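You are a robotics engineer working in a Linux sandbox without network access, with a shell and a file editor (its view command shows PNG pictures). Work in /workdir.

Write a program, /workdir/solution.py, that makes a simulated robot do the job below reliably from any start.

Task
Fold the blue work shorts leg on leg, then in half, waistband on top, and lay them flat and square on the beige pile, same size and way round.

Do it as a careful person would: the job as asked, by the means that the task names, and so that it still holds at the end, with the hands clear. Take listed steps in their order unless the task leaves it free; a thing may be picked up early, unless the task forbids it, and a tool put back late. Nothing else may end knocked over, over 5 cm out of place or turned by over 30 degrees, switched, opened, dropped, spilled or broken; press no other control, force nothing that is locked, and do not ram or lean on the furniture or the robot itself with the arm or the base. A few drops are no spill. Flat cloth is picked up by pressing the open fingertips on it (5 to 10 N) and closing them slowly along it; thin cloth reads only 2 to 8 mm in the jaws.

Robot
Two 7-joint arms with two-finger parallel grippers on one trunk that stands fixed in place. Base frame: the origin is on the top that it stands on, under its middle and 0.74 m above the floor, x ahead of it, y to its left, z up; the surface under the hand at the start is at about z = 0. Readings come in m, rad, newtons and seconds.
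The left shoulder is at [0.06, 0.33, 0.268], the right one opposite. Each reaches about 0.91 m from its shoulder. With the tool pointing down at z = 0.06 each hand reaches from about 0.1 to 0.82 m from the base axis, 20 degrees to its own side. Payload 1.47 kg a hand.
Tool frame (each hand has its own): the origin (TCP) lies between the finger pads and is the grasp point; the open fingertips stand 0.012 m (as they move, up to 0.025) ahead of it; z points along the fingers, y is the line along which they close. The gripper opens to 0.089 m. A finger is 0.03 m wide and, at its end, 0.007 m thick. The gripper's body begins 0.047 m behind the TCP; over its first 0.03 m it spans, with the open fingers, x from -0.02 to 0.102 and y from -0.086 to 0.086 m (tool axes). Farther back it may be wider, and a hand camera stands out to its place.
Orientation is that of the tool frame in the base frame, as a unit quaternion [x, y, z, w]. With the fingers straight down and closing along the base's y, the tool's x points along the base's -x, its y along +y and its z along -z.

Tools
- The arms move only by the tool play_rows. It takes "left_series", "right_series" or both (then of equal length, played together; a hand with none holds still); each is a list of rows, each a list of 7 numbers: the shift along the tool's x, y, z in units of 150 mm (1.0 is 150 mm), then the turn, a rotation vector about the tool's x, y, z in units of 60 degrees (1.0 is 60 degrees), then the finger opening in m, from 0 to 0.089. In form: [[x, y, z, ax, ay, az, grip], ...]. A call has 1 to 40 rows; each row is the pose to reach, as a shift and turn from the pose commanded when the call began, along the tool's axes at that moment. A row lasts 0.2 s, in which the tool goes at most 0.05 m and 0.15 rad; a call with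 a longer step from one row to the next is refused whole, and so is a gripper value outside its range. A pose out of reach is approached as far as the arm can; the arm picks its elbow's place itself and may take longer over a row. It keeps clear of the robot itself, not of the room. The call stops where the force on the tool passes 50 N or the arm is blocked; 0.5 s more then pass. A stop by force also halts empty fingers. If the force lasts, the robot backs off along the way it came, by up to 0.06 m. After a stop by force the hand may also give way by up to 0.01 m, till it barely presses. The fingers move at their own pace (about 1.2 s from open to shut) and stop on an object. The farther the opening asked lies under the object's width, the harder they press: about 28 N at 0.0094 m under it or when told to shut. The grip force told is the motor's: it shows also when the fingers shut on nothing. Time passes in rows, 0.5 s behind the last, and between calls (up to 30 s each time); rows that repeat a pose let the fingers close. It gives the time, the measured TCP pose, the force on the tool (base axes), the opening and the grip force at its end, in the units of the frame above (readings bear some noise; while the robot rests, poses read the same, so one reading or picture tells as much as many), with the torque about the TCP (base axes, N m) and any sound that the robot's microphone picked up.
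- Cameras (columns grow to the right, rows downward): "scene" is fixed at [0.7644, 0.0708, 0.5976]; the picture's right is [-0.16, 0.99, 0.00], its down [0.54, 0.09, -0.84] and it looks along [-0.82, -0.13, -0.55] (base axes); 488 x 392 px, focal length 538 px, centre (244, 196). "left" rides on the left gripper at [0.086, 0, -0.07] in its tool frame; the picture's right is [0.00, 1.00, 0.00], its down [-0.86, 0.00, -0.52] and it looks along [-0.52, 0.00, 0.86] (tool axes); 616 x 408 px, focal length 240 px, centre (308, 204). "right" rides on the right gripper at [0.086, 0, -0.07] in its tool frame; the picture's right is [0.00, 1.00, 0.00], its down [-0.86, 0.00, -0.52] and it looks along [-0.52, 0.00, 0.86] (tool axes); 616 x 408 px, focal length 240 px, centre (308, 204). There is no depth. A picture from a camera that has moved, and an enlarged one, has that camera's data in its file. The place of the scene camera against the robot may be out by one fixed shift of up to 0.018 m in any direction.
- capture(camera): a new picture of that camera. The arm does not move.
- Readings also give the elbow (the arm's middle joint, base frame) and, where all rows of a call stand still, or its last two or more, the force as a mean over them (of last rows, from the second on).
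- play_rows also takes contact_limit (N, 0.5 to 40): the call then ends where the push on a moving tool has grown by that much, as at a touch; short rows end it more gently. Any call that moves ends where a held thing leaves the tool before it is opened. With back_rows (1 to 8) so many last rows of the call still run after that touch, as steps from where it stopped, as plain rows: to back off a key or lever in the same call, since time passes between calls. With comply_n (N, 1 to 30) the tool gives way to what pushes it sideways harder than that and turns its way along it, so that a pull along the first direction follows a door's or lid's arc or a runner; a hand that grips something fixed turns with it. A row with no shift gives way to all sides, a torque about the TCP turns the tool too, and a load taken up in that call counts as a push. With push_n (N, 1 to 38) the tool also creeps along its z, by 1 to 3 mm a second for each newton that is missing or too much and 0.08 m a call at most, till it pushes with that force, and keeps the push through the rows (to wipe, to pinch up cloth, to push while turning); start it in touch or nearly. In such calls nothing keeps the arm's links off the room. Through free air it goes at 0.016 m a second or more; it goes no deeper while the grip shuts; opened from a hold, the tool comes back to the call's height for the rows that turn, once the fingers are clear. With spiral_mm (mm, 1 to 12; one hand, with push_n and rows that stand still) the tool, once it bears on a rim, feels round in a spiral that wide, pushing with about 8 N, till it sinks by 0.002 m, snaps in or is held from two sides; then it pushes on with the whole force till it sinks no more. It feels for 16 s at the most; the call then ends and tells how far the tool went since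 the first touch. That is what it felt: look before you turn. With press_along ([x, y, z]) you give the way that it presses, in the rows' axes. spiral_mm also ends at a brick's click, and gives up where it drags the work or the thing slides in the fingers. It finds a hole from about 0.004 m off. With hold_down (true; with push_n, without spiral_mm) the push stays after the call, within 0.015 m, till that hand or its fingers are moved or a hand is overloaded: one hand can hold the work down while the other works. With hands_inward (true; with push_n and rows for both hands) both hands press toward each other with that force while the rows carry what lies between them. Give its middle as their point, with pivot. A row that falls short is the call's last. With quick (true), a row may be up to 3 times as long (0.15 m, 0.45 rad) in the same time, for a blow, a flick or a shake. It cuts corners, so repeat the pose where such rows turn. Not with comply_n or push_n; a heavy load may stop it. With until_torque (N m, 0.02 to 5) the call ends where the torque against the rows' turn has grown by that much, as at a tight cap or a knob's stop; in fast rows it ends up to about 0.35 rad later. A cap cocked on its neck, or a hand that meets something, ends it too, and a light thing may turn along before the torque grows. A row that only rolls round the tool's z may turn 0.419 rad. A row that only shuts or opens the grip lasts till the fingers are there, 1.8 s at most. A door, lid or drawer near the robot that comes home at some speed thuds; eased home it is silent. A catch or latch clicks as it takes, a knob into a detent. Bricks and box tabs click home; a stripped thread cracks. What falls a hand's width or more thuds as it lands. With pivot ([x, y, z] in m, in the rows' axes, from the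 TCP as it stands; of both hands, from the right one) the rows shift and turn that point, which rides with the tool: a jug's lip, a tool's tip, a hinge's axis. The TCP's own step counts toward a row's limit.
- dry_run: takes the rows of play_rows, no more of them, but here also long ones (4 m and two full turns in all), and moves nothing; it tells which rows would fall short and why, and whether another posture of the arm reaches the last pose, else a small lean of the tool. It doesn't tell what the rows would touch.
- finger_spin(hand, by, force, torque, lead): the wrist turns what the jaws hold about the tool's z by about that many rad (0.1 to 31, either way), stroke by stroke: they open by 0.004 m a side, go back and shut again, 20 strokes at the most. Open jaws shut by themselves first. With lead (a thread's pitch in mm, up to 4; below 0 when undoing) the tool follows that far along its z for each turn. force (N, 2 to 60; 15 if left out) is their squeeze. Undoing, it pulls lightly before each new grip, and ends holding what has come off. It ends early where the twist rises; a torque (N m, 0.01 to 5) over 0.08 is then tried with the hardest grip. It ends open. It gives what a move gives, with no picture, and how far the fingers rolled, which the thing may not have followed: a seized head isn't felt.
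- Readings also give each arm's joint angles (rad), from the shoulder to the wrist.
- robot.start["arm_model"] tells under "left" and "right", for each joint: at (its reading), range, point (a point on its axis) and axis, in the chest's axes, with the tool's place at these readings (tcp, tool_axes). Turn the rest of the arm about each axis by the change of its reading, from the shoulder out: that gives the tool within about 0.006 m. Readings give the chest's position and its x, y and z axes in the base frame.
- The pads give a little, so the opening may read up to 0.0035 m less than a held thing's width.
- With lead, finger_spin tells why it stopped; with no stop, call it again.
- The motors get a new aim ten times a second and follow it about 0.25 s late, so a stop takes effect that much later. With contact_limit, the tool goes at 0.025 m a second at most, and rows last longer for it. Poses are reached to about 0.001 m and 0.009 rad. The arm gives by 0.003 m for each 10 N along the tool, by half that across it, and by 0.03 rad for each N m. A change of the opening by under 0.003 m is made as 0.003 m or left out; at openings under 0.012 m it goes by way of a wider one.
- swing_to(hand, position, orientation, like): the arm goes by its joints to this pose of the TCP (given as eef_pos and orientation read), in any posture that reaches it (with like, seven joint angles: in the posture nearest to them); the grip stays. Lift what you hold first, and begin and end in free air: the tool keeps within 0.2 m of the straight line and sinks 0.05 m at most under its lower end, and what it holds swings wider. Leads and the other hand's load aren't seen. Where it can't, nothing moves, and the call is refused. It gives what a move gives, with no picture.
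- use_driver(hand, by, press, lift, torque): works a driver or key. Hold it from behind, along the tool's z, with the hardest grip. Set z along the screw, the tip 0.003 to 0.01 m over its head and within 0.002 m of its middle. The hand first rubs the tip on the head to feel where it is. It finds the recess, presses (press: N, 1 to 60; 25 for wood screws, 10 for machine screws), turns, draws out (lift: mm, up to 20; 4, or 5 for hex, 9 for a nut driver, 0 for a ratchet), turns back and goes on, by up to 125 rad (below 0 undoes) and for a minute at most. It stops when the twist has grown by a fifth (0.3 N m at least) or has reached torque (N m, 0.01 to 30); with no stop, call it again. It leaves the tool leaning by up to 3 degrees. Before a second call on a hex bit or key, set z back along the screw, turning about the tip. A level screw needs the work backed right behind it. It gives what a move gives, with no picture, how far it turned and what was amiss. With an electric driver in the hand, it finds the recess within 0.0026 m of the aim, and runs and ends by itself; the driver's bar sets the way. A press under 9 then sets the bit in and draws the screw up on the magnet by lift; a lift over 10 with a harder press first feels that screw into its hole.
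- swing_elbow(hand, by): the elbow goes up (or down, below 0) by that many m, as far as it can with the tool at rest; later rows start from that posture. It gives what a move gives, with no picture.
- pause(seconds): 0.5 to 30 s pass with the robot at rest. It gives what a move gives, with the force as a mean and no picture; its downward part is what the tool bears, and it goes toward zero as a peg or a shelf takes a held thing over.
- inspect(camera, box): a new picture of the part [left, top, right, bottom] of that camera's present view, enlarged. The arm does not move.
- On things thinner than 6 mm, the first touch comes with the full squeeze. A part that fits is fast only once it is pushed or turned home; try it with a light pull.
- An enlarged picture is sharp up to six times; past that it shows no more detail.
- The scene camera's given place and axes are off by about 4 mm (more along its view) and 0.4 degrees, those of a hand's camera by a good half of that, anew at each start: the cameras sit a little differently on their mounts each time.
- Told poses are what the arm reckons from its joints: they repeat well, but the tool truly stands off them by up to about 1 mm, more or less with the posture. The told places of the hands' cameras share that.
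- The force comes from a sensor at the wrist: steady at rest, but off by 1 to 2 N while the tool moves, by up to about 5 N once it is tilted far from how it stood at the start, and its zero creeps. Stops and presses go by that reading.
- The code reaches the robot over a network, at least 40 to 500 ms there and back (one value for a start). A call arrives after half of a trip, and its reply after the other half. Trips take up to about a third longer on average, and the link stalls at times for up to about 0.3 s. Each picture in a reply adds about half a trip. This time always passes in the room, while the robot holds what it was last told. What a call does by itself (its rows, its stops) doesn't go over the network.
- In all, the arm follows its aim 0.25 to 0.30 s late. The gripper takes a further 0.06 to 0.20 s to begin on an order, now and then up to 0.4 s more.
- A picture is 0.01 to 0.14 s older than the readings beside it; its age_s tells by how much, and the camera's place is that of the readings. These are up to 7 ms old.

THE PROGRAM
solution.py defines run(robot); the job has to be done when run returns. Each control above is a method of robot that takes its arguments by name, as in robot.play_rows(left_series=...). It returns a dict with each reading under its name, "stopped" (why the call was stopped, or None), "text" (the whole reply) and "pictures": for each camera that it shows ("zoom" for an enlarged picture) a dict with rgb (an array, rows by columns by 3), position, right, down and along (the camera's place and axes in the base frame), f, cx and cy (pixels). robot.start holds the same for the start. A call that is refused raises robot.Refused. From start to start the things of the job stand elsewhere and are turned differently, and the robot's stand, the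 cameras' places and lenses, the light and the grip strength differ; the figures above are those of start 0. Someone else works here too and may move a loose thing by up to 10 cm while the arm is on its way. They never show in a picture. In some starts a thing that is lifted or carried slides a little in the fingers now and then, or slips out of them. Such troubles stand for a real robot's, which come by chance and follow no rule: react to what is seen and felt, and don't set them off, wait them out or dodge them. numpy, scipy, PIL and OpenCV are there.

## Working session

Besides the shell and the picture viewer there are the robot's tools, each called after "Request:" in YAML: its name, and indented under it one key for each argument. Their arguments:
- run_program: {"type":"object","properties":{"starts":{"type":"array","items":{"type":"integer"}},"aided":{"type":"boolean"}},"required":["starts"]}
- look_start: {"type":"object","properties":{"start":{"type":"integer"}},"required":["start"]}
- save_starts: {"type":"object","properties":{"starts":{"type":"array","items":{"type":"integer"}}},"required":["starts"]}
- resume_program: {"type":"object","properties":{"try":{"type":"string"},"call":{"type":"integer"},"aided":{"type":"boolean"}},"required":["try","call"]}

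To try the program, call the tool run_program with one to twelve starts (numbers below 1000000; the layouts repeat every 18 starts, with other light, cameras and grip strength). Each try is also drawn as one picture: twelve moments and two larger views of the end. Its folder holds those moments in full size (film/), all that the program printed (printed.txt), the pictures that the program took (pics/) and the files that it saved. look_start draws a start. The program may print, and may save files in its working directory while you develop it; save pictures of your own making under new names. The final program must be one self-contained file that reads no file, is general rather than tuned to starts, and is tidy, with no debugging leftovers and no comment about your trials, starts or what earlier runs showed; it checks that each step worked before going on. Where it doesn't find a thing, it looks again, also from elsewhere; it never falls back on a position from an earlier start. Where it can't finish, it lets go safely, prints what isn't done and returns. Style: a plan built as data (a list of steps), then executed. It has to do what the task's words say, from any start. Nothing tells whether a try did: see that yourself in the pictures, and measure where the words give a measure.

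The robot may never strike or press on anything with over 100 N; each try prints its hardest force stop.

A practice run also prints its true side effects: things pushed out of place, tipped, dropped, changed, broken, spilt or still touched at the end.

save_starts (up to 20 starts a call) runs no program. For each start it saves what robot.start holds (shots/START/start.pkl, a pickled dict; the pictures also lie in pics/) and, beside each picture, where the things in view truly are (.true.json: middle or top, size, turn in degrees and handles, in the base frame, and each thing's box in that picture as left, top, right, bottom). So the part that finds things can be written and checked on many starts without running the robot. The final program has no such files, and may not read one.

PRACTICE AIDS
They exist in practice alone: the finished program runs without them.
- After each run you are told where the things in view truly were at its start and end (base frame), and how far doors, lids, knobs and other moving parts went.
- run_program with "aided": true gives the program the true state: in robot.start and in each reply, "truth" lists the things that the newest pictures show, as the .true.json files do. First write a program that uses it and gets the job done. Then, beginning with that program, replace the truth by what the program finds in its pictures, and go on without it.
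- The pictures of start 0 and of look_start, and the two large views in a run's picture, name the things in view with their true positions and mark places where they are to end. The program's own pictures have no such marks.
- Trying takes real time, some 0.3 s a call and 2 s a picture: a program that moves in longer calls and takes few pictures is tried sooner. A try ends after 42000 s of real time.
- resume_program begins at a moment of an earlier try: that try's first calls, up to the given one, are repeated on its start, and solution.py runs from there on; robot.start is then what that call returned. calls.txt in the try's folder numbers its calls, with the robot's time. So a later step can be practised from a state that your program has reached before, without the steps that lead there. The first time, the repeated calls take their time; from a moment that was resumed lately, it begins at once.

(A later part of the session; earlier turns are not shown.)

View /tmp/a.png

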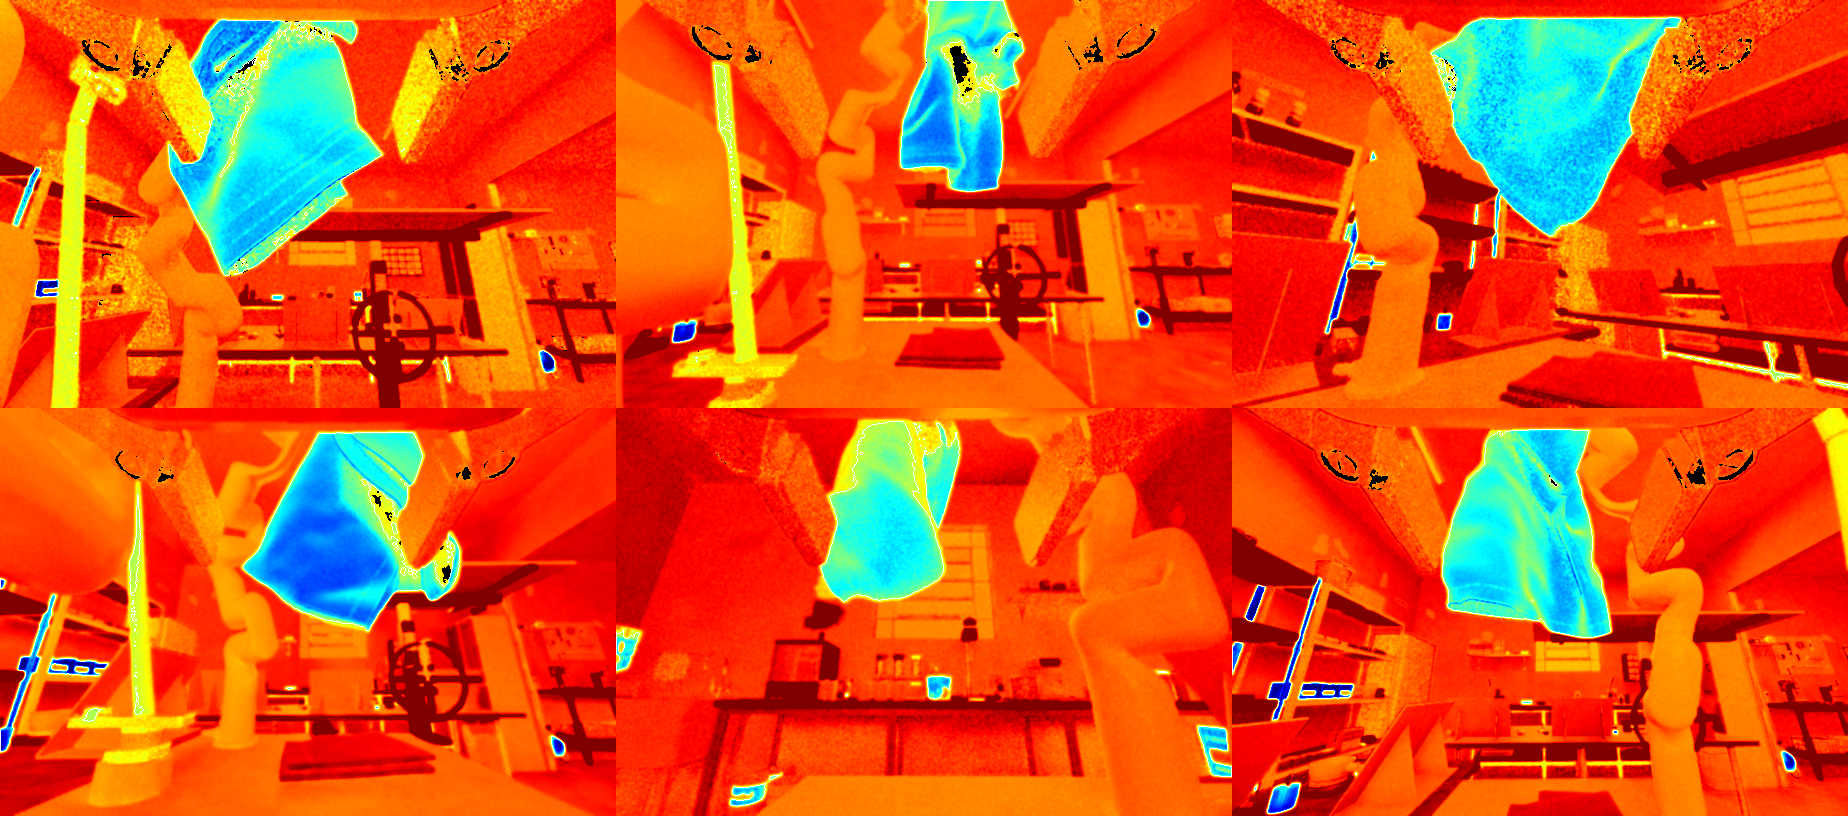

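```bash
cd /workdir; ls; ls dev runs; wc -l dev/*.py; cat dev/core.py
```

```text
dev
pics
runs
shots
solution.py
start0
dev:
__pycache__
base.py
cmd
core.py
dbg.py
exp.py
idle
job.py
kin.py
live.py
mockrun.py
mont.py
old
prim.py
see.py
send
tops.py
waitall

runs:
002_start1
003_start3
004_start3
005_start3
006_start0
006_start14
006_start3
007_start3
008_start0
008_start1
008_start10
008_start11
008_start14
008_start2
008_start4
008_start5
008_start6
008_start7
008_start8
008_start9
009_start1
009_start10
009_start16
009_start3
009_start4
009_start5
010_start1
010_start19
010_start37
010_start55
010_start73
010_start91
011_start110
011_start21
011_start43
011_start55
011_start76
011_start90
  152 dev/base.py
  236 dev/core.py
   35 dev/dbg.py
   59 dev/exp.py
  346 dev/job.py
   69 dev/kin.py
   30 dev/live.py
   59 dev/mockrun.py
   18 dev/mont.py
  111 dev/prim.py
  123 dev/see.py
   26 dev/tops.py
 1264 total
import math

import cv2
import numpy as np
from scipy import ndimage as ndi
from scipy.spatial.transform import Rotation as Rot

HANDS = ("left", "right")
OTHER = {"left": "right", "right": "left"}
SIDE = {"left": 1.0, "right": -1.0}
OPEN = 0.089
DOWN = np.diag([-1.0, 1.0, -1.0])
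MAST = np.array([-0.02, 0.0])
HEADROOM = 0.6


class Trouble(Exception):
    """A step did not work out."""


def unit(v):
    v = np.asarray(v, float)
    return v / max(np.linalg.norm(v), 1e-9)


def wrap(angle):
    return (angle + math.pi) % (2 * math.pi) - math.pi


def heading(v):
    return math.atan2(v[1], v[0])


def toward(angle):
    return np.array([math.cos(angle), math.sin(angle)])


def left_of(v):
    return np.array([-v[1], v[0]])


def matrix(pose):
    """Tool axes of a pose [x, y, z, lean_x, lean_y, yaw].

    The fingers point down, leant by |lean| toward (lean_x, lean_y); yaw is the heading of the camera's side."""
    swing = Rot.from_rotvec([pose[4], -pose[3], 0.0])
    return (swing * Rot.from_rotvec([0.0, 0.0, pose[5] + math.pi])).as_matrix() @ DOWN


def as_pose(position, axes, near_yaw):
    z = axes[:, 2]
    lean = unit(z[:2]) * math.acos(np.clip(-z[2], -1, 1))
    x = Rot.from_rotvec([-lean[1], lean[0], 0.0]).apply(axes[:, 0])
    return np.r_[position, lean, near_yaw + wrap(heading(x) - near_yaw)]


class Arm:
    """One arm's kinematics, from the model that the robot gives at the start."""

    def __init__(self, start, hand):
        model, chest = start["arm_model"][hand], np.array(start["chest position"])
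        self.at, self.range = np.array(model["at"]), np.array(model["range"])
        self.points = np.array(model["point"]) + chest
        self.axes = np.array([unit(a) for a in model["axis"]])
        self.tcp = np.array(model["tcp"]) + chest
        self.tool = Rot.from_matrix(np.array(model["tool_axes"]).T).as_matrix()
        self.shoulder = self.points[0]

    def forward(self, q):
        turns = Rot.from_rotvec(self.axes * (q - self.at)[:, None]).as_matrix()
        R, t, points, axes = np.eye(3), np.zeros(3), [], []
        for turn, point, axis in zip(turns, self.points, self.axes):
            points.append(R @ point + t)
            axes.append(R @ axis)
            t = R @ (point - turn @ point) + t
            R = R @ turn
        return R @ self.tcp + t, R @ self.tool, np.array(points), np.array(axes)

    def swivel(self, q):
        """Angle of the elbow round the line from shoulder to wrist: 0 on top, positive to the arm's left."""
        points = self.forward(q)[2]
        line = unit(points[4] - points[0])
        left = unit(np.r_[left_of(line), 0.0])
        elbow = points[3] - points[0]
        return math.atan2(elbow @ left, elbow @ np.cross(line, left))

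    def solve(self, q, pose, swivel=None, rounds=40):
        """Joint angles for a pose, going from q by the least joint motion; also what is left of the error."""
        axes_wanted = matrix(pose)
        for _ in range(rounds):
            tcp, tool, points, axes = self.forward(q)
            error = np.r_[pose[:3] - tcp, 0.3 * Rot.from_matrix(axes_wanted @ tool.T).as_rotvec()]
            J = np.r_[np.cross(axes, tcp - points).T, 0.3 * axes.T]
            if swivel is not None:
                now = self.swivel(q)
                J = np.r_[J, [[0.1 * (self.swivel(q + 1e-3 * e) - now) / 1e-3 for e in np.eye(7)]]]
                error = np.r_[error, 0.1 * (swivel - now)]
            if np.linalg.norm(error) < 5e-4:
                break
            step = J.T @ np.linalg.solve(J @ J.T + 1e-4 * np.eye(len(J)), error)
            q = np.clip(q + step * min(1.0, 0.3 / abs(step).max()), *self.range.T)
        return q, np.linalg.norm(error)

    def links(self, q):
        """Points along the arm from the shoulder to the TCP."""
        tcp, _, p, _ = self.forward(q)
        chain = np.array([p[0], p[2], p[3], p[4], p[6], tcp])
        return np.concatenate([np.linspace(a, b, 7) for a, b in zip(chain, chain[1:])])

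    def bearing(self, point):
        return heading(np.asarray(point)[:2] - self.shoulder[:2])

    def pose(self, point, yaw=None):
        """Fingers down at a point, leant toward or away from the shoulder only as far as reach needs."""
        bearing = self.bearing(point)
        out, up = np.linalg.norm(np.asarray(point)[:2] - self.shoulder[:2]), point[2] - self.shoulder[2]
        leans = np.radians(np.arange(-40, 110, 0.5))
        wrist = np.hypot(out - 0.247 * np.sin(leans) - 0.076 * np.cos(leans),
                         up + 0.247 * np.cos(leans) - 0.076 * np.sin(leans))
        miss = np.maximum(np.maximum(0.175 - wrist, wrist - 0.61), 0)
        lean = leans[np.argmin(1000 * miss + abs(leans))]
        return np.r_[point, lean * toward(bearing), bearing if yaw is None else bearing + wrap(yaw - bearing)]


class Rig:
    """Both arms: paths as lists of poses, grips and pictures."""

    def __init__(self, robot):
        self.robot, self.reading = robot, robot.start
        self.arm = {h: Arm(robot.start, h) for h in HANDS}
        self.grip = {h: OPEN for h in HANDS}
        self.fence = {h: (np.array([0.0, SIDE[h]]), abs(self.arm[h].shoulder[1])) for h in HANDS}
        self.yaw = {h: self.arm[h].bearing(self.read(h, "eef_pos")) for h in HANDS}

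    def read(self, hand, key):
        return np.array(self.reading[f"{hand}_{key}"], float)

    def where(self, hand):
        axes = Rot.from_quat(self.read(hand, "orientation")).as_matrix()
        return as_pose(self.read(hand, "eef_pos"), axes, self.yaw[hand])

    def picture(self, camera):
        return self.robot.capture(camera=camera)["pictures"][camera]

    def play(self, poses, grips=None, **options):
        """Plays one pose a row for each hand named."""
        count = len(next(iter(poses.values())))
        still = grips is not None
        grips = grips or {h: [self.grip[h]] * count for h in poses}
        first = 0
        while first < count:
            last = min(first + 40, count)
            if not still:
                for hand in poses:
                    last = first + self.set_elbow(hand, poses[hand][first:last])
            series = {}
            for hand, path in poses.items():
                base = self.where(hand)
                axes = matrix(base)
                series[hand + "_series"] = [
                    np.r_[axes.T @ (p[:3] - base[:3]) / 0.15,
                          Rot.from_matrix(axes.T @ matrix(p)).as_rotvec() / math.radians(60), width].tolist()
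                    for p, width in zip(path[first:last], grips[hand][first:last])]
                self.yaw[hand], self.grip[hand] = path[last - 1][5], grips[hand][last - 1]
            self.reading = self.robot.play_rows(**series, **options)
            if self.reading["stopped"]:
                raise Trouble(self.reading["stopped"])
            first = last

    def strain(self, hand, q, path):
        """For each pose of a path followed from q: by how much the arm comes too near the mast, the table or
        what overhangs the table's end, or misses the pose."""
        arm, strains = self.arm[hand], []
        for pose in path:
            q, error = arm.solve(q, pose, rounds=8)
            links, swivel = arm.links(q), arm.swivel(q)
            faults = [error - 0.003, 0.095 - np.linalg.norm(links[:, :2] - MAST, axis=1).min(), 0.05 * (abs(swivel) - 1.3),
                      0.02 * (abs(q[2]) - (2.2 if hand in self.fence else 1.5))]
            if hand in self.fence:
                normal, limit = self.fence[hand]
                room = np.hypot(np.maximum(limit - links[:, :2] @ normal, 0), np.maximum(HEADROOM - links[:, 2], 0))
                faults += [3 * (0.07 - room.min()), 0.1 * (SIDE[hand] * swivel + 0.12)]
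            strains.append(np.maximum(faults, 0).sum())
        return np.array(strains)

    def set_elbow(self, hand, path):
        """Raises or lowers the elbow if the path needs it; gives the number of rows for which that will do."""
        arm, q, here = self.arm[hand], self.read(hand, "joint angles"), self.where(hand)
        strains, postures = [self.strain(hand, q, [here, *path])], [q]
        if strains[0].max() < 0.008:
            return len(path)
        for swivel in np.sign(arm.swivel(q)) * np.array([0.5, 0.3, 0.7, 0.15, 0.03, 0.9, 1.1]):
            postures.append(arm.solve(q, here, swivel)[0])
            strains.append(self.strain(hand, postures[-1], [here, *path]))
        strains = np.array(strains)
        excess = np.c_[strains - strains[:, 0].min(), np.ones(len(strains))] > 0.015
        rows = excess.argmax(1) - 1
        best = np.argmax(rows - strains.sum(1) + 0.05 * (np.arange(len(rows)) == 0))
        rise = arm.forward(postures[best])[2][3, 2] - arm.forward(q)[2][3, 2]
        if abs(rise) > 0.004:
            self.reading = self.robot.swing_elbow(hand=hand, by=float(rise))
        return max(rows[best], min(5, len(path)))

    def move(self, ways, speed=0.2, ease=False, **options):
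        """Goes through the given poses (as many for each hand) at up to speed m/s."""
        knots = {h: np.array([self.where(h), *way]) for h, way in ways.items()}
        steps = [np.diff(k, axis=0) for k in knots.values()]
        length = np.max([np.maximum(np.linalg.norm(s[:, :3], axis=1), np.linalg.norm(s[:, 3:], axis=1) / 3.1)
                         for s in steps], axis=0)
        rows = np.maximum(length / (0.2 * speed), 1e-3)
        marks = np.r_[0, np.cumsum(rows if ease else np.ceil(rows))]
        if ease:
            count = math.ceil(marks[-1]) + 2
            pace = np.minimum(np.minimum(np.arange(1, count + 1), np.arange(count, 0, -1)), 3.0)
            ticks = np.cumsum(pace) / pace.sum() * marks[-1]
        else:
            ticks = np.arange(1, marks[-1] + 1)
        if speed > 0.22:
            options["quick"] = True
        self.play({h: np.array([np.interp(ticks, marks, column) for column in k.T]).T for h, k in knots.items()}, **options)

    def set_grips(self, widths):
        self.play({h: [self.where(h)] for h in widths}, {h: [w] for h, w in widths.items()})

    def swing(self, hand, pose, swivel=None):
        """Goes to a pose by the joints, into the upright posture with the elbow at the given swivel."""
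        arm = self.arm[hand]
        if swivel is None:
            swivel = -0.6 * SIDE[hand] if hand in self.fence else 0.0
        seed = np.array([-SIDE[hand] * arm.bearing(pose), -0.2, 0.0, 2.1, 0.0, 1.2, 0.0])
        q = arm.solve(seed, arm.pose(pose[:3]), 0.0)[0]
        for share in (0.33, 0.67, 1.0):
            q = arm.solve(q, share * pose + (1 - share) * arm.pose(pose[:3]), share * swivel)[0]
        self.reading = self.robot.swing_to(hand=hand, position=pose[:3].tolist(), like=q.tolist(),
                                           orientation=Rot.from_matrix(matrix(pose)).as_quat().tolist())
        self.yaw[hand] = pose[5]
```

```bash
cd /workdir; cat dev/see.py
```

```text
from core import *

CELL = 0.0025
GRID = np.stack(np.meshgrid(np.arange(-0.2, 0.9, CELL), np.arange(-0.9, 0.9, CELL), indexing="ij"), -1)
PILE_TOP = 0.032
POSTS = [((0.06, 0.33), 0.07), ((0.06, -0.33), 0.07), (MAST, 0.05)]


def project(picture, points):
    offset = points - np.array(picture["position"])
    depth = np.maximum(offset @ np.array(picture["along"]), 1e-3)
    return np.stack([picture["cx"] - 0.5 + picture["f"] * (offset @ np.array(picture["right"])) / depth,
                     picture["cy"] - 0.5 + picture["f"] * (offset @ np.array(picture["down"])) / depth], -1)


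def colours(picture):
    """Warmth (log of red over blue, which shade hardly changes) and brightness of each pixel."""
    rgb = cv2.GaussianBlur(np.asarray(picture["rgb"], np.float32), (0, 0), 0.7) + 4
    return np.log(rgb[..., 0] / rgb[..., 2]), rgb.max(-1)


def from_above(picture, image, height):
    """An image resampled on GRID in the level plane at that height; NaN where it is not in view."""
    pixels = project(picture, np.dstack([GRID, np.full(GRID.shape[:2], height)])).astype(np.float32)
    return cv2.remap(image.astype(np.float32), pixels, None, cv2.INTER_LINEAR, borderValue=math.nan)


def table_tone(picture):
    """Warmth and brightness of the bare table: the commonest bright tone just in front of the robot."""
    near = (abs(GRID[..., 0] - 0.33) < 0.2) & (abs(GRID[..., 1]) < 0.42)
    warmth, light = (from_above(picture, image, 0.0)[near] for image in colours(picture))
    bright = light > 0.7 * np.nanpercentile(light, 90)
    counts, edges = np.histogram(warmth[bright], np.arange(-0.35, 0.35, 0.005))
    tone = edges[np.argmax(ndi.gaussian_filter1d(counts.astype(float), 2))] + 0.0025
    return tone, np.median(light[bright & (abs(warmth - tone) < 0.03)])


def blueness(picture, tone):
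    """1 on blue cloth and 0 elsewhere."""
    warmth, light = colours(picture)
    core = ndi.binary_opening((warmth < tone[0] - 0.42) & (light > 0.1 * tone[1]), np.ones((2, 2)))
    return ndi.binary_dilation(core, iterations=2) & (warmth < tone[0] - 0.25)


def largest(mask):
    labels, count = ndi.label(mask)
    return labels == 1 + np.argmax(np.bincount(labels.ravel())[1:]) if count else mask


class Box:
    """A rectangle on the table plane: its middle, its first axis and its size along and across that axis."""

    def __init__(self, middle, axis, size):
        self.middle, self.axis, self.size = np.array(middle), np.array(axis), np.array(size)

    def local(self, points):
        return (np.asarray(points)[..., :2] - self.middle) @ np.array([self.axis, left_of(self.axis)]).T

    def inside(self, points):
        """How far points are inside the rectangle (negative outside)."""
        return (self.size / 2 - abs(self.local(points))).min(-1)


def find_table(pictures, tones):
    """The rectangle along whose sides the table's tone ends most sharply."""
    step, reach = 0.0075, 1.05
    bins = np.arange(-reach, reach, step)
    views = []
    for hand, picture in pictures.items():
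        warmth, light = (ndi.gaussian_filter(from_above(picture, image, 0.0), 1.5) for image in colours(picture))
        warmth, light = warmth - tones[hand][0], np.log(light / tones[hand][1])
        views.append((warmth / 0.04 - light / 0.2, (abs(warmth) < 0.1) & (light > -0.6) & (SIDE[hand] * GRID[..., 1] > 0)))
    best = (-np.inf, None)
    for angle in np.radians(np.arange(-45, 45, 1.0)):
        axes = np.array([toward(angle), left_of(toward(angle))])
        cells = ((np.stack(np.meshgrid(bins, bins, indexing="ij"), -1) @ axes - GRID[0, 0]) / CELL).astype(np.float32)
        edges = np.zeros((2, 2, len(bins), len(bins)))
        for floorness, tablelike in views:
            f, ok = (cv2.remap(m.astype(np.float32), cells[..., 1], cells[..., 0], cv2.INTER_NEAREST) for m in (floorness, tablelike))
            for k in (0, 1):
                for end, out in enumerate((-1, 1)):
                    rise = np.nan_to_num(np.roll(f, -out, k) - np.roll(f, out, k))
                    edge = np.clip(rise - 0.3, 0, 1) * np.roll(ok, out, k) * np.roll(ok, 4 * out, k) * np.roll(ok, 8 * out, k)
                    edges[k, end] += edge.T if k else edge
        seed = np.searchsorted(bins, axes @ [0.25, 0.0])
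        spans = [[c - 25, c + 25] for c in seed]
        scores = np.zeros((2, 2))
        for k in (0, 1, 0, 1):
            lines = edges[k][..., slice(*spans[1 - k])].sum(-1)
            spans[k] = [np.argmax(lines[0, :seed[k] - 20]), seed[k] + 20 + np.argmax(lines[1, seed[k] + 20:])]
            scores[k] = lines[[0, 1], spans[k]]
        if scores.sum() > best[0]:
            ends = bins[np.array(spans)]
            best = (scores.sum(), Box(ends.mean(1) @ axes, axes[0], ends[:, 1] - ends[:, 0]))
    return best[1]


def cloth_mask(picture, tone, table, height=0.008):
    mask = (from_above(picture, blueness(picture, tone), height) > 0.5) & (table.inside(GRID) > 0.004)
    return ndi.binary_fill_holes(largest(mask))


def find_pile(picture, tone, table):
    """The pile as a Box whose axis runs from its waistband to its fold, and the side (+1: left of that axis)
    on which the outer seams lie. The waistband is narrower than the rest, which leaves one corner empty."""
    warmth, light = (from_above(picture, image, PILE_TOP - 0.006) for image in colours(picture))
    mask = (warmth > tone[0] + 0.17) & (light > 0.25 * tone[1]) & (table.inside(GRID) > 0.01)
    mask = ndi.binary_fill_holes(largest(ndi.binary_opening(mask, iterations=3)))
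    points = GRID[mask]
    if not 0.06 < len(points) * CELL ** 2 < 0.11:
        return None
    best = None
    for angle in np.radians(np.arange(0, 90, 0.5)):
        axes = np.array([toward(angle), left_of(toward(angle))])
        low, high = np.percentile(points[::3] @ axes.T, [0.7, 99.3], axis=0)
        if best is None or np.prod(high - low) < np.prod(best.size):
            best = Box((low + high) / 2 @ axes, axes[0], high - low)
    if best.size[0] > best.size[1]:
        best = Box(best.middle, left_of(best.axis), best.size[::-1])
    local = best.local(points)
    signs = [np.array([a, b]) for a in (-1, 1) for b in (-1, 1)]
    empty = min(signs, key=lambda s: (local * s > best.size / 2 - 0.09).all(1).sum())
    return Box(best.middle, -empty[0] * best.axis, best.size), -empty[0] * empty[1]
```

```bash
cd /workdir; cat dev/job.py
```

```text
from see import *

WAIST, LENGTH = 0.187, 0.53
OUTLINE = np.array([(0, 0.187), (0.04, 0.19), (0.15, 0.245), (0.27, 0.275), (0.465, 0.30), (0.53, 0.06), (0.36, 0.0)])
OUTLINE = np.r_[OUTLINE, OUTLINE[-2::-1] * [1, -1]]
TIPS = 0.025
CAMERA = np.array([0.086, 0.0, -0.07])


def fill(polygon, step=0.025):
    low, high = polygon.min(0), polygon.max(0)
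    points = np.stack(np.meshgrid(*(np.arange(a + step / 2, b, step) for a, b in zip(low, high))), -1).reshape(-1, 2)
    return points[[cv2.pointPolygonTest(polygon.astype(np.float32), tuple(map(float, p)), False) >= 0 for p in points]]


def frame(origin, axis, local):
    return np.asarray(origin) + np.asarray(local) @ np.array([axis, left_of(axis)])


def inward(mask, tip):
    points = GRID[mask]
    near = points[np.linalg.norm(points - tip, axis=1) < 0.06]
    return unit((near if len(near) else points).mean(0) - tip)


class Job:
    def __init__(self, robot):
        self.rig = Rig(robot)
        self.arm = self.rig.arm
        self.held = set()

    def note(self, *a):
        pass

    # ------------------------------------------------------------ looking
    def view_pose(self, hand, xy, height, pitch=0.28):
        pose = np.r_[xy, height, pitch, 0.0, 0.0]
        pose[:3] -= matrix(pose) @ CAMERA
        return pose

    def look_round(self):
        rig = self.rig
        for hand in sorted(HANDS, key=lambda h: SIDE[h] * rig.where(h)[1]):
            rig.swing(hand, self.view_pose(hand, [0.43, 0.16 * SIDE[hand]], 0.57, 0.3), -0.55 * SIDE[hand])
        pictures = {h: rig.picture(h) for h in HANDS}
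        self.tone = {h: table_tone(p) for h, p in pictures.items()}
        self.table = find_table(pictures, self.tone)
        piles = {h: find_pile(p, self.tone[h], self.table) for h, p in pictures.items()}
        piles = {h: p for h, p in piles.items() if p}
        if not piles:
            raise Trouble("the beige pile is not in view")
        self.near = max(piles, key=lambda h: SIDE[h] * piles[h][0].middle[1])
        self.pile, self.seam_side = piles[self.near]
        self.near = "left" if self.pile.middle[1] > 0 else "right"
        self.free = OTHER[self.near]
        k = int(np.argmax(self.table.size))
        along = [self.table.axis, left_of(self.table.axis)][k]
        along = along * np.sign(along @ (self.pile.middle - self.table.middle))
        limit = along @ self.table.middle + self.table.size[k] / 2 - 0.08
        rig.fence = {h: (along, limit) for h in HANDS if limit - along @ self.arm[h].shoulder[:2] < 0.2}
        points = GRID[::8, ::8].reshape(-1, 2)
        points = points[(points[:, 0] > 0.3) & (abs(points[:, 1]) < 0.31)]
        room = np.minimum(self.table.inside(points), -self.pile.inside(points))
        self.spot = points[room > room.max() - 0.02].mean(0) + [0.04, 0.0]
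        self.mask = cloth_mask(pictures[self.free], self.tone[self.free], self.table, 0.03)
        self.note("round", self.table.middle, self.table.size, self.pile.middle, self.pile.axis, self.seam_side, self.spot, rig.fence)
        rig.swing(self.near, self.pile_view())

    def pile_view(self):
        return self.view_pose(self.near, self.pile.middle + [0.06, -0.03 * SIDE[self.near]], 0.47, 0.22)

    def survey(self, about=None):
        rig = self.rig
        about = self.spot if about is None else about
        goals = {self.free: self.view_pose(self.free, [about[0] + 0.02, np.clip(about[1], -0.3, 0.3)], 0.68), self.near: self.pile_view()}
        apart = SIDE[self.near] * (goals[self.near][1] - goals[self.free][1])
        goals[self.near][1] += SIDE[self.near] * max(0.3 - apart, 0)
        low = {h: [np.r_[p[:2], 0.14, p[3:]]] for h in HANDS if (p := rig.where(h))[2] < 0.13}
        if low:
            rig.move(low, 0.22)
        for hand in (self.near, self.free):
            if np.linalg.norm(goals[hand] - rig.where(hand)) > 0.03:
                rig.swing(hand, goals[hand])
        self.mask = cloth_mask(rig.picture(self.free), self.tone[self.free], self.table)

    # ------------------------------------------------------------ grasping
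    def closing_yaw(self, hand, point, direction, wish=None):
        wish = self.arm[hand].bearing(point) if wish is None else wish
        return wish + wrap(2 * (heading(direction) + math.pi / 2 - wish)) / 2

    def floor(self, point):
        return PILE_TOP if self.pile.inside(point) > -0.035 else 0.0

    def pinch(self, spots, width=0.05, above=0.008):
        """spots: hand -> (point, yaw)."""
        rig, ways = self.rig, {}
        for hand, (point, yaw) in spots.items():
            rig.grip[hand] = width
            ways[hand] = [self.arm[hand].pose([*point, z + self.floor(point)], yaw) for z in (0.1, TIPS + above)]
        rig.move({h: w[:1] for h, w in ways.items()}, 0.45)
        rig.move({h: w[1:] for h, w in ways.items()}, 0.15)
        widths = width * np.array([1, 1, 0.67, 0.33, 0])
        rig.play({h: [rig.where(h)] * len(widths) for h in spots}, {h: widths for h in spots}, push_n=6)
        self.note("pinch", {h: (rig.read(h, "eef_pos"), rig.read(h, "width")) for h in spots})
        self.held |= {h for h in spots if rig.read(h, "width") > 0.001}
        if not self.held >= set(spots):
            raise Trouble("the pinch caught nothing")

    def release(self, hands, width=0.05):
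        self.held -= set(hands)
        self.rig.set_grips({h: width for h in hands})

    def hang_pose(self, hand, height=0.86):
        shoulder = self.arm[hand].shoulder[:2]
        out = self.spot - shoulder
        return self.arm[hand].pose([*(shoulder + unit(out) * np.clip(np.linalg.norm(out), 0.36, 0.6)), height])

    def side_pose(self, hand, point, lean=1.35):
        return np.r_[point, 0.0, -SIDE[hand] * lean, SIDE[hand] * math.pi / 2]

    def pick_up(self):
        rig, hand = self.rig, self.free
        depth = ndi.distance_transform_edt(self.mask) * CELL
        points = GRID[(depth > 0.03) & (depth < 0.04)]
        point = points[np.argmax(points @ toward(self.first_angle) - 5 * np.maximum(0.27 - np.linalg.norm(points - self.arm[hand].shoulder[:2], axis=1), 0))]
        rig.swing(hand, self.arm[hand].pose([*point, 0.2]))
        self.pinch({hand: (point, self.arm[hand].bearing(point))}, above=0.015)
        up, top = rig.where(hand), self.hang_pose(hand, 0.8)
        up[2] += 0.1
        rig.move({hand: [up, self.arm[hand].pose([*top[:2], 0.5]), top]}, 0.3, ease=True)

    def find_tip(self, hand, height):
        """The lowest point of the hanging cloth, from side views of the free hand's camera."""
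        rig, top = self.rig, self.rig.where(OTHER[hand])
        axis = top[:2] + 0.02 * top[3:5]
        voxels = np.stack(np.meshgrid(*(np.arange(c - 0.2, c + 0.2, 0.005) for c in axis),
                                      np.arange(0.03, top[2] - 0.15, 0.005), indexing="ij"), -1).astype(np.float32)
        seen, empty = np.zeros(voxels.shape[:3], int), np.zeros(voxels.shape[:3], bool)

        def carve():
            picture = rig.picture(hand)
            pixels = np.rint(project(picture, voxels)).astype(int)
            blue = ndi.binary_dilation(blueness(picture, self.tone[hand]), iterations=2)
            hidden = colours(picture)[1] < 0.35 * self.tone[hand][1]
            hidden[:int(picture["cy"] + 0.08 * picture["f"])] = False
            hidden = ndi.binary_dilation(ndi.binary_opening(hidden & ~blue, iterations=2), iterations=5) & ~blue
            state = np.pad(np.where(blue, 1, np.where(hidden, 0, -1)), 1)
            state = state[np.clip(pixels[..., 1] + 1, 0, len(state) - 1), np.clip(pixels[..., 0] + 1, 0, state.shape[1] - 1)]
            seen[state > 0] += 1
            empty[state < 0] = True

        def lowest():
            solid = largest((seen >= 2) & ~empty)
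            if solid.sum() < 200:
                raise Trouble("the hanging shorts are not in view")
            bottom = np.flatnonzero(solid.any((0, 1)))[0]
            labels = ndi.label(solid[..., bottom:bottom + 6])[0]
            tip = labels == np.bincount(labels[..., 0][labels[..., 0] > 0]).argmax()
            return np.r_[voxels[..., bottom:bottom + 6, :][tip].mean(0)[:2], voxels[0, 0, bottom, 2]]

        rig.grip[hand] = OPEN
        for shift in (0.19, -0.06):
            rig.move({hand: [self.side_pose(hand, [axis[0] + shift, axis[1] + 0.25 * SIDE[hand], height], 1.25)]}, 0.4)
            carve()
        tip = lowest()
        self.note("tip1", tip)
        rig.move({hand: [self.side_pose(hand, [tip[0], axis[1] + 0.25 * SIDE[hand], tip[2] + 0.03]),
                         self.side_pose(hand, tip + [0.0, 0.14 * SIDE[hand], 0.02])]}, 0.3)
        carve()
        tip = lowest()
        self.note("tip2", tip)
        return tip

    def take_lowest(self, hand, height):
        rig = self.rig
        tip = self.find_tip(hand, height)
        rig.move({hand: [self.side_pose(hand, tip + [0.0, 0.08 * SIDE[hand], 0.02]),
                         self.side_pose(hand, tip + [0.0, -0.003 * SIDE[hand], 0.025])]}, 0.12)
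        rig.set_grips({hand: 0.0})
        self.note("took", rig.read(hand, "width"))
        if rig.read(hand, "width") < 0.001:
            raise Trouble("the lowest corner was missed")
        self.held.add(hand)
        return np.linalg.norm(rig.where(hand)[:3] - rig.where(OTHER[hand])[:3])

    def hand_over(self, hand):
        """hand holds the lowest corner: it goes up while the other comes down and lets go."""
        rig, other = self.rig, OTHER[hand]
        top, low, high = self.hang_pose(hand), rig.where(hand), rig.where(other)
        middle = (low[:3] + high[:3]) / 2
        aside = np.array([0.0, 0.14 * SIDE[hand], 0.0])
        rig.move({hand: [self.side_pose(hand, middle + aside), top],
                  other: [self.arm[other].pose(middle - aside), self.side_pose(other, top[:3] - 1.5 * aside - [0, 0, 0.25], 0.6)]}, 0.3, ease=True)
        self.release([other], OPEN)

    # ------------------------------------------------------------ laying out
    def place(self, half, body, spots):
        """Where to lay cloth that is held 2 * half wide: the middle between the hands and the way it trails."""
        best = (-np.inf, None)
        middles = GRID[::8, ::8].reshape(-1, 2)
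        middles = middles[(abs(middles[:, 0] - 0.25) < 0.17) & (abs(middles[:, 1]) < 0.4)][:, None]
        for angle in np.radians(np.arange(-50, 51, 10)):
            axis = toward(angle)
            cloth = frame(middles, axis, body)
            posts = np.min([np.linalg.norm(cloth - c, axis=-1) - r for c, r in POSTS], axis=0)
            score = (0.7 * (self.table.inside(cloth) > 0) - 3.0 * (self.pile.inside(cloth) > -0.01) - 8.0 * (posts < 0.02)).mean(1)
            for local, hands, weight in spots + [((0, SIDE[h] * half), [h], 0.0) for h in HANDS]:
                point = frame(middles[:, 0], axis, local)
                score -= weight * (np.maximum(0.06 - self.table.inside(point), 0) + np.maximum(0.06 + self.pile.inside(point), 0))
                for hand in hands:
                    out = np.linalg.norm(point - self.arm[hand].shoulder[:2], axis=-1)
                    score -= 10 * (np.maximum(0.19 - out, 0) + np.maximum(out - 0.68, 0)) + np.maximum(0.24 - out, 0)
                    score -= 3 * np.maximum(0.17 - point[:, 0], 0) * np.clip(SIDE[hand] * -point[:, 1] / 0.1 + 1, 0, 1)
            for hand in HANDS:
                out = np.linalg.norm(frame(middles[:, 0], axis, (0.38, SIDE[hand] * half)) - self.arm[hand].shoulder[:2], axis=-1)
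                score -= 2 * np.maximum(out - 0.7, 0)
            score -= 0.2 * abs(angle)
            if score.max() > best[0]:
                best = (score.max(), (middles[np.argmax(score), 0], axis))
        self.note("place", best)
        return best[1]

    def pair(self, middle, axis, half, height, turn=0.0):
        """Poses for both hands on a level line across axis; turn sets their cameras that far outward."""
        return {h: self.arm[h].pose([*frame(middle, axis, (0, SIDE[h] * half)), height], heading(axis) + SIDE[h] * turn) for h in HANDS}

    def move_pairs(self, pairs, speed, **options):
        self.rig.move({h: [p[h] for p in pairs] for h in HANDS}, speed, **options)

    def tension(self, axis):
        return (self.rig.read("right", "wrist_force") - self.rig.read("left", "wrist_force"))[:2] @ left_of(axis) / 2

    def stretch(self, middle, axis, half, height, most, turn):
        slack = self.tension(axis)
        while half < most:
            half += 0.0125
            self.move_pairs([self.pair(middle, axis, half, height, turn)], 0.1)
            self.note("stretch", half, self.tension(axis), slack)
            if self.tension(axis) > 2.5:
                break
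        return half

    def shake(self, middle, axis, half, height, turn):
        pairs = [self.pair(middle + s * axis, axis, half, height + z, turn) for s, z in [(0.05, 0.03), (-0.05, -0.03)] * 2 + [(0, 0)]]
        self.move_pairs(pairs, 0.7)

    def lay(self, middle, axis, half, depth, turn):
        """Drags the cloth hanging between the hands onto the table so that it trails along axis."""
        start = depth + 0.08
        while max(np.linalg.norm(frame(middle, axis, (start, SIDE[h] * half)) - self.arm[h].shoulder[:2]) for h in HANDS) > 0.74:
            start -= 0.01
        end = max(self.floor(frame(middle, axis, (0, s * half))) for s in (-1, 1)) + TIPS + 0.012
        self.move_pairs([self.pair(middle + start * axis, axis, half, depth + 0.05, turn)], 0.25, ease=True)
        self.move_pairs([self.pair(middle + s * axis, axis, half, z, turn)
                         for s, z in ((start - 0.04, min(start - 0.1, depth)), (0.12, 0.05 + end), (0, end))], 0.2, ease=True)
        self.release(HANDS)

    def spread_wide(self, span):
        body = fill(np.array([(0, 0.32), (0.36, 0.17), (0.36, -0.17), (0, -0.32)]))
        middle, axis = self.place(0.32, body, [((0.33, s * 0.17), [h], 8) for h, s in SIDE.items()] + [((0, s * 0.3), [], 2) for s in (-1, 1)])
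        over = middle + 0.24 * axis
        half = span / 2 - 0.05
        rig = self.rig
        goal = self.pair(over, axis, half, 0.46, 0.8)
        via = {h: (goal[h] + rig.where(h)) / 2 for h in HANDS}
        for h in HANDS:
            via[h][2] = 0.75 * goal[h][2] + 0.25 * rig.where(h)[2]
        self.move_pairs([via, goal], 0.3, ease=True)
        half = self.stretch(over, axis, half, 0.46, 0.37, 0.8)
        if self.shaking:
            self.shake(over, axis, half - 0.005, 0.46, 0.8)
        self.lay(middle, axis, half - 0.005, 0.38, 0.8)
        self.laid = (middle, axis, half)
        self.survey(middle + 0.2 * axis)

    def pinch_corners(self, tips, inset=0.02, width=0.05, wish=None):
        spots = {}
        for hand, tip in tips.items():
            way = inward(self.mask, tip)
            spots[hand] = (tip + inset * way, self.closing_yaw(hand, tip, way, wish and wish[hand]))
        self.pinch(spots, width)

    def lift(self, over, axis, half, height, turn):
        rig = self.rig
        goal = self.pair(over, axis, half, height, turn)
        up, via = {}, {}
        for h in HANDS:
            up[h] = rig.where(h) + [0, 0, 0.08, 0, 0, 0]
            point = (goal[h][:3] + up[h][:3]) / 2
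            via[h] = self.arm[h].pose([*point[:2], 0.65 * height], (goal[h][5] + up[h][5]) / 2)
        self.move_pairs([up, via, goal], 0.25, ease=True)

    def lay_by_waist(self, tips):
        self.pinch_corners(tips)
        carrier = "right" if self.seam_side > 0 else "left"
        outer = -SIDE[carrier]
        self.carrier = carrier if self.pile.axis[0] > 0 else OTHER[carrier]
        c, o = self.carrier, OTHER[self.carrier]
        middle, axis = self.place(0.17, fill(OUTLINE), [((0.02, 0.17 * SIDE[c]), [c], 8), ((0.02, 0.0), [c], 8), ((0.02, 0.17 * SIDE[o]), HANDS, 8)])
        over = middle + 0.2 * axis
        self.lift(over, axis, 0.14, 0.58, -0.6)
        half = self.stretch(over, axis, 0.14, 0.58, 0.22, -0.6)
        if self.shaking:
            self.shake(over, axis, half - 0.005, 0.58, -0.6)
        self.lay(middle, axis, half - 0.004, LENGTH, -0.6)
        self.laid = (middle, axis, half)
        self.survey(middle + 0.15 * axis)

    def fold_legs(self, moving, staying):
        rig, hand = self.rig, self.carrier
        self.pinch_corners({hand: moving})
        start = rig.where(hand)
        middle, across = (moving + staying) / 2, unit(staying - moving)
        offset = start[:2] - middle
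        radius = -offset @ across
        turn = 2 * wrap(2 * (heading(across) + math.pi / 2 - start[5])) / 2
        way = []
        for share in np.linspace(0, 1, 9)[1:]:
            point = middle + offset + across * radius * (1 - math.cos(math.pi * share))
            way.append(self.arm[hand].pose([*point, TIPS + 0.015 + 0.85 * radius * math.sin(math.pi * share)], start[5] + share * turn))
        rig.move({hand: way}, 0.15, ease=True)
        self.release([hand])
        self.survey(self.laid[0] + 0.15 * self.laid[1])

    def onto_pile(self, fold_end, seam_end):
        rig, c = self.rig, self.carrier
        self.pinch_corners({c: fold_end, OTHER[c]: seam_end}, 0.022, 0.056, {h: heading(self.laid[1]) + 0.8 * SIDE[h] for h in HANDS})
        half = np.linalg.norm(rig.where("left")[:2] - rig.where("right")[:2]) / 2
        pile = self.pile
        along = pile.axis
        facing = along * np.sign(along[0])
        corner = frame(pile.middle, along, (-pile.size[0] / 2, -self.seam_side * pile.size[1] / 2))
        origin = frame(corner, along, (0, self.seam_side * WAIST / 2))
        self.lift(self.laid[0] + 0.12 * self.laid[1], self.laid[1], half, 0.62, 0.8)
        if self.shaking:
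            self.shake(self.laid[0] + 0.12 * self.laid[1], self.laid[1], half, 0.62, 0.8)
        rig.picture("scene")
        at = lambda s, h: self.pair(origin + s * along, facing, half, PILE_TOP + TIPS + h, 0.8)
        self.move_pairs([at(0.0, 0.56)], 0.2, ease=True)
        rig.picture("scene")
        self.move_pairs([at(0.0, 0.53), at(0.05, 0.48), at(0.10, 0.44), at(0.28, 0.255)], 0.12, ease=True)
        rig.picture("scene")
        self.move_pairs([at(0.27, 0.245), at(0.17, 0.185), at(0.07, 0.09), at(0.015, 0.02)], 0.12, ease=True)
        self.release(HANDS)
        self.survey()
        rig.picture(self.near)
```

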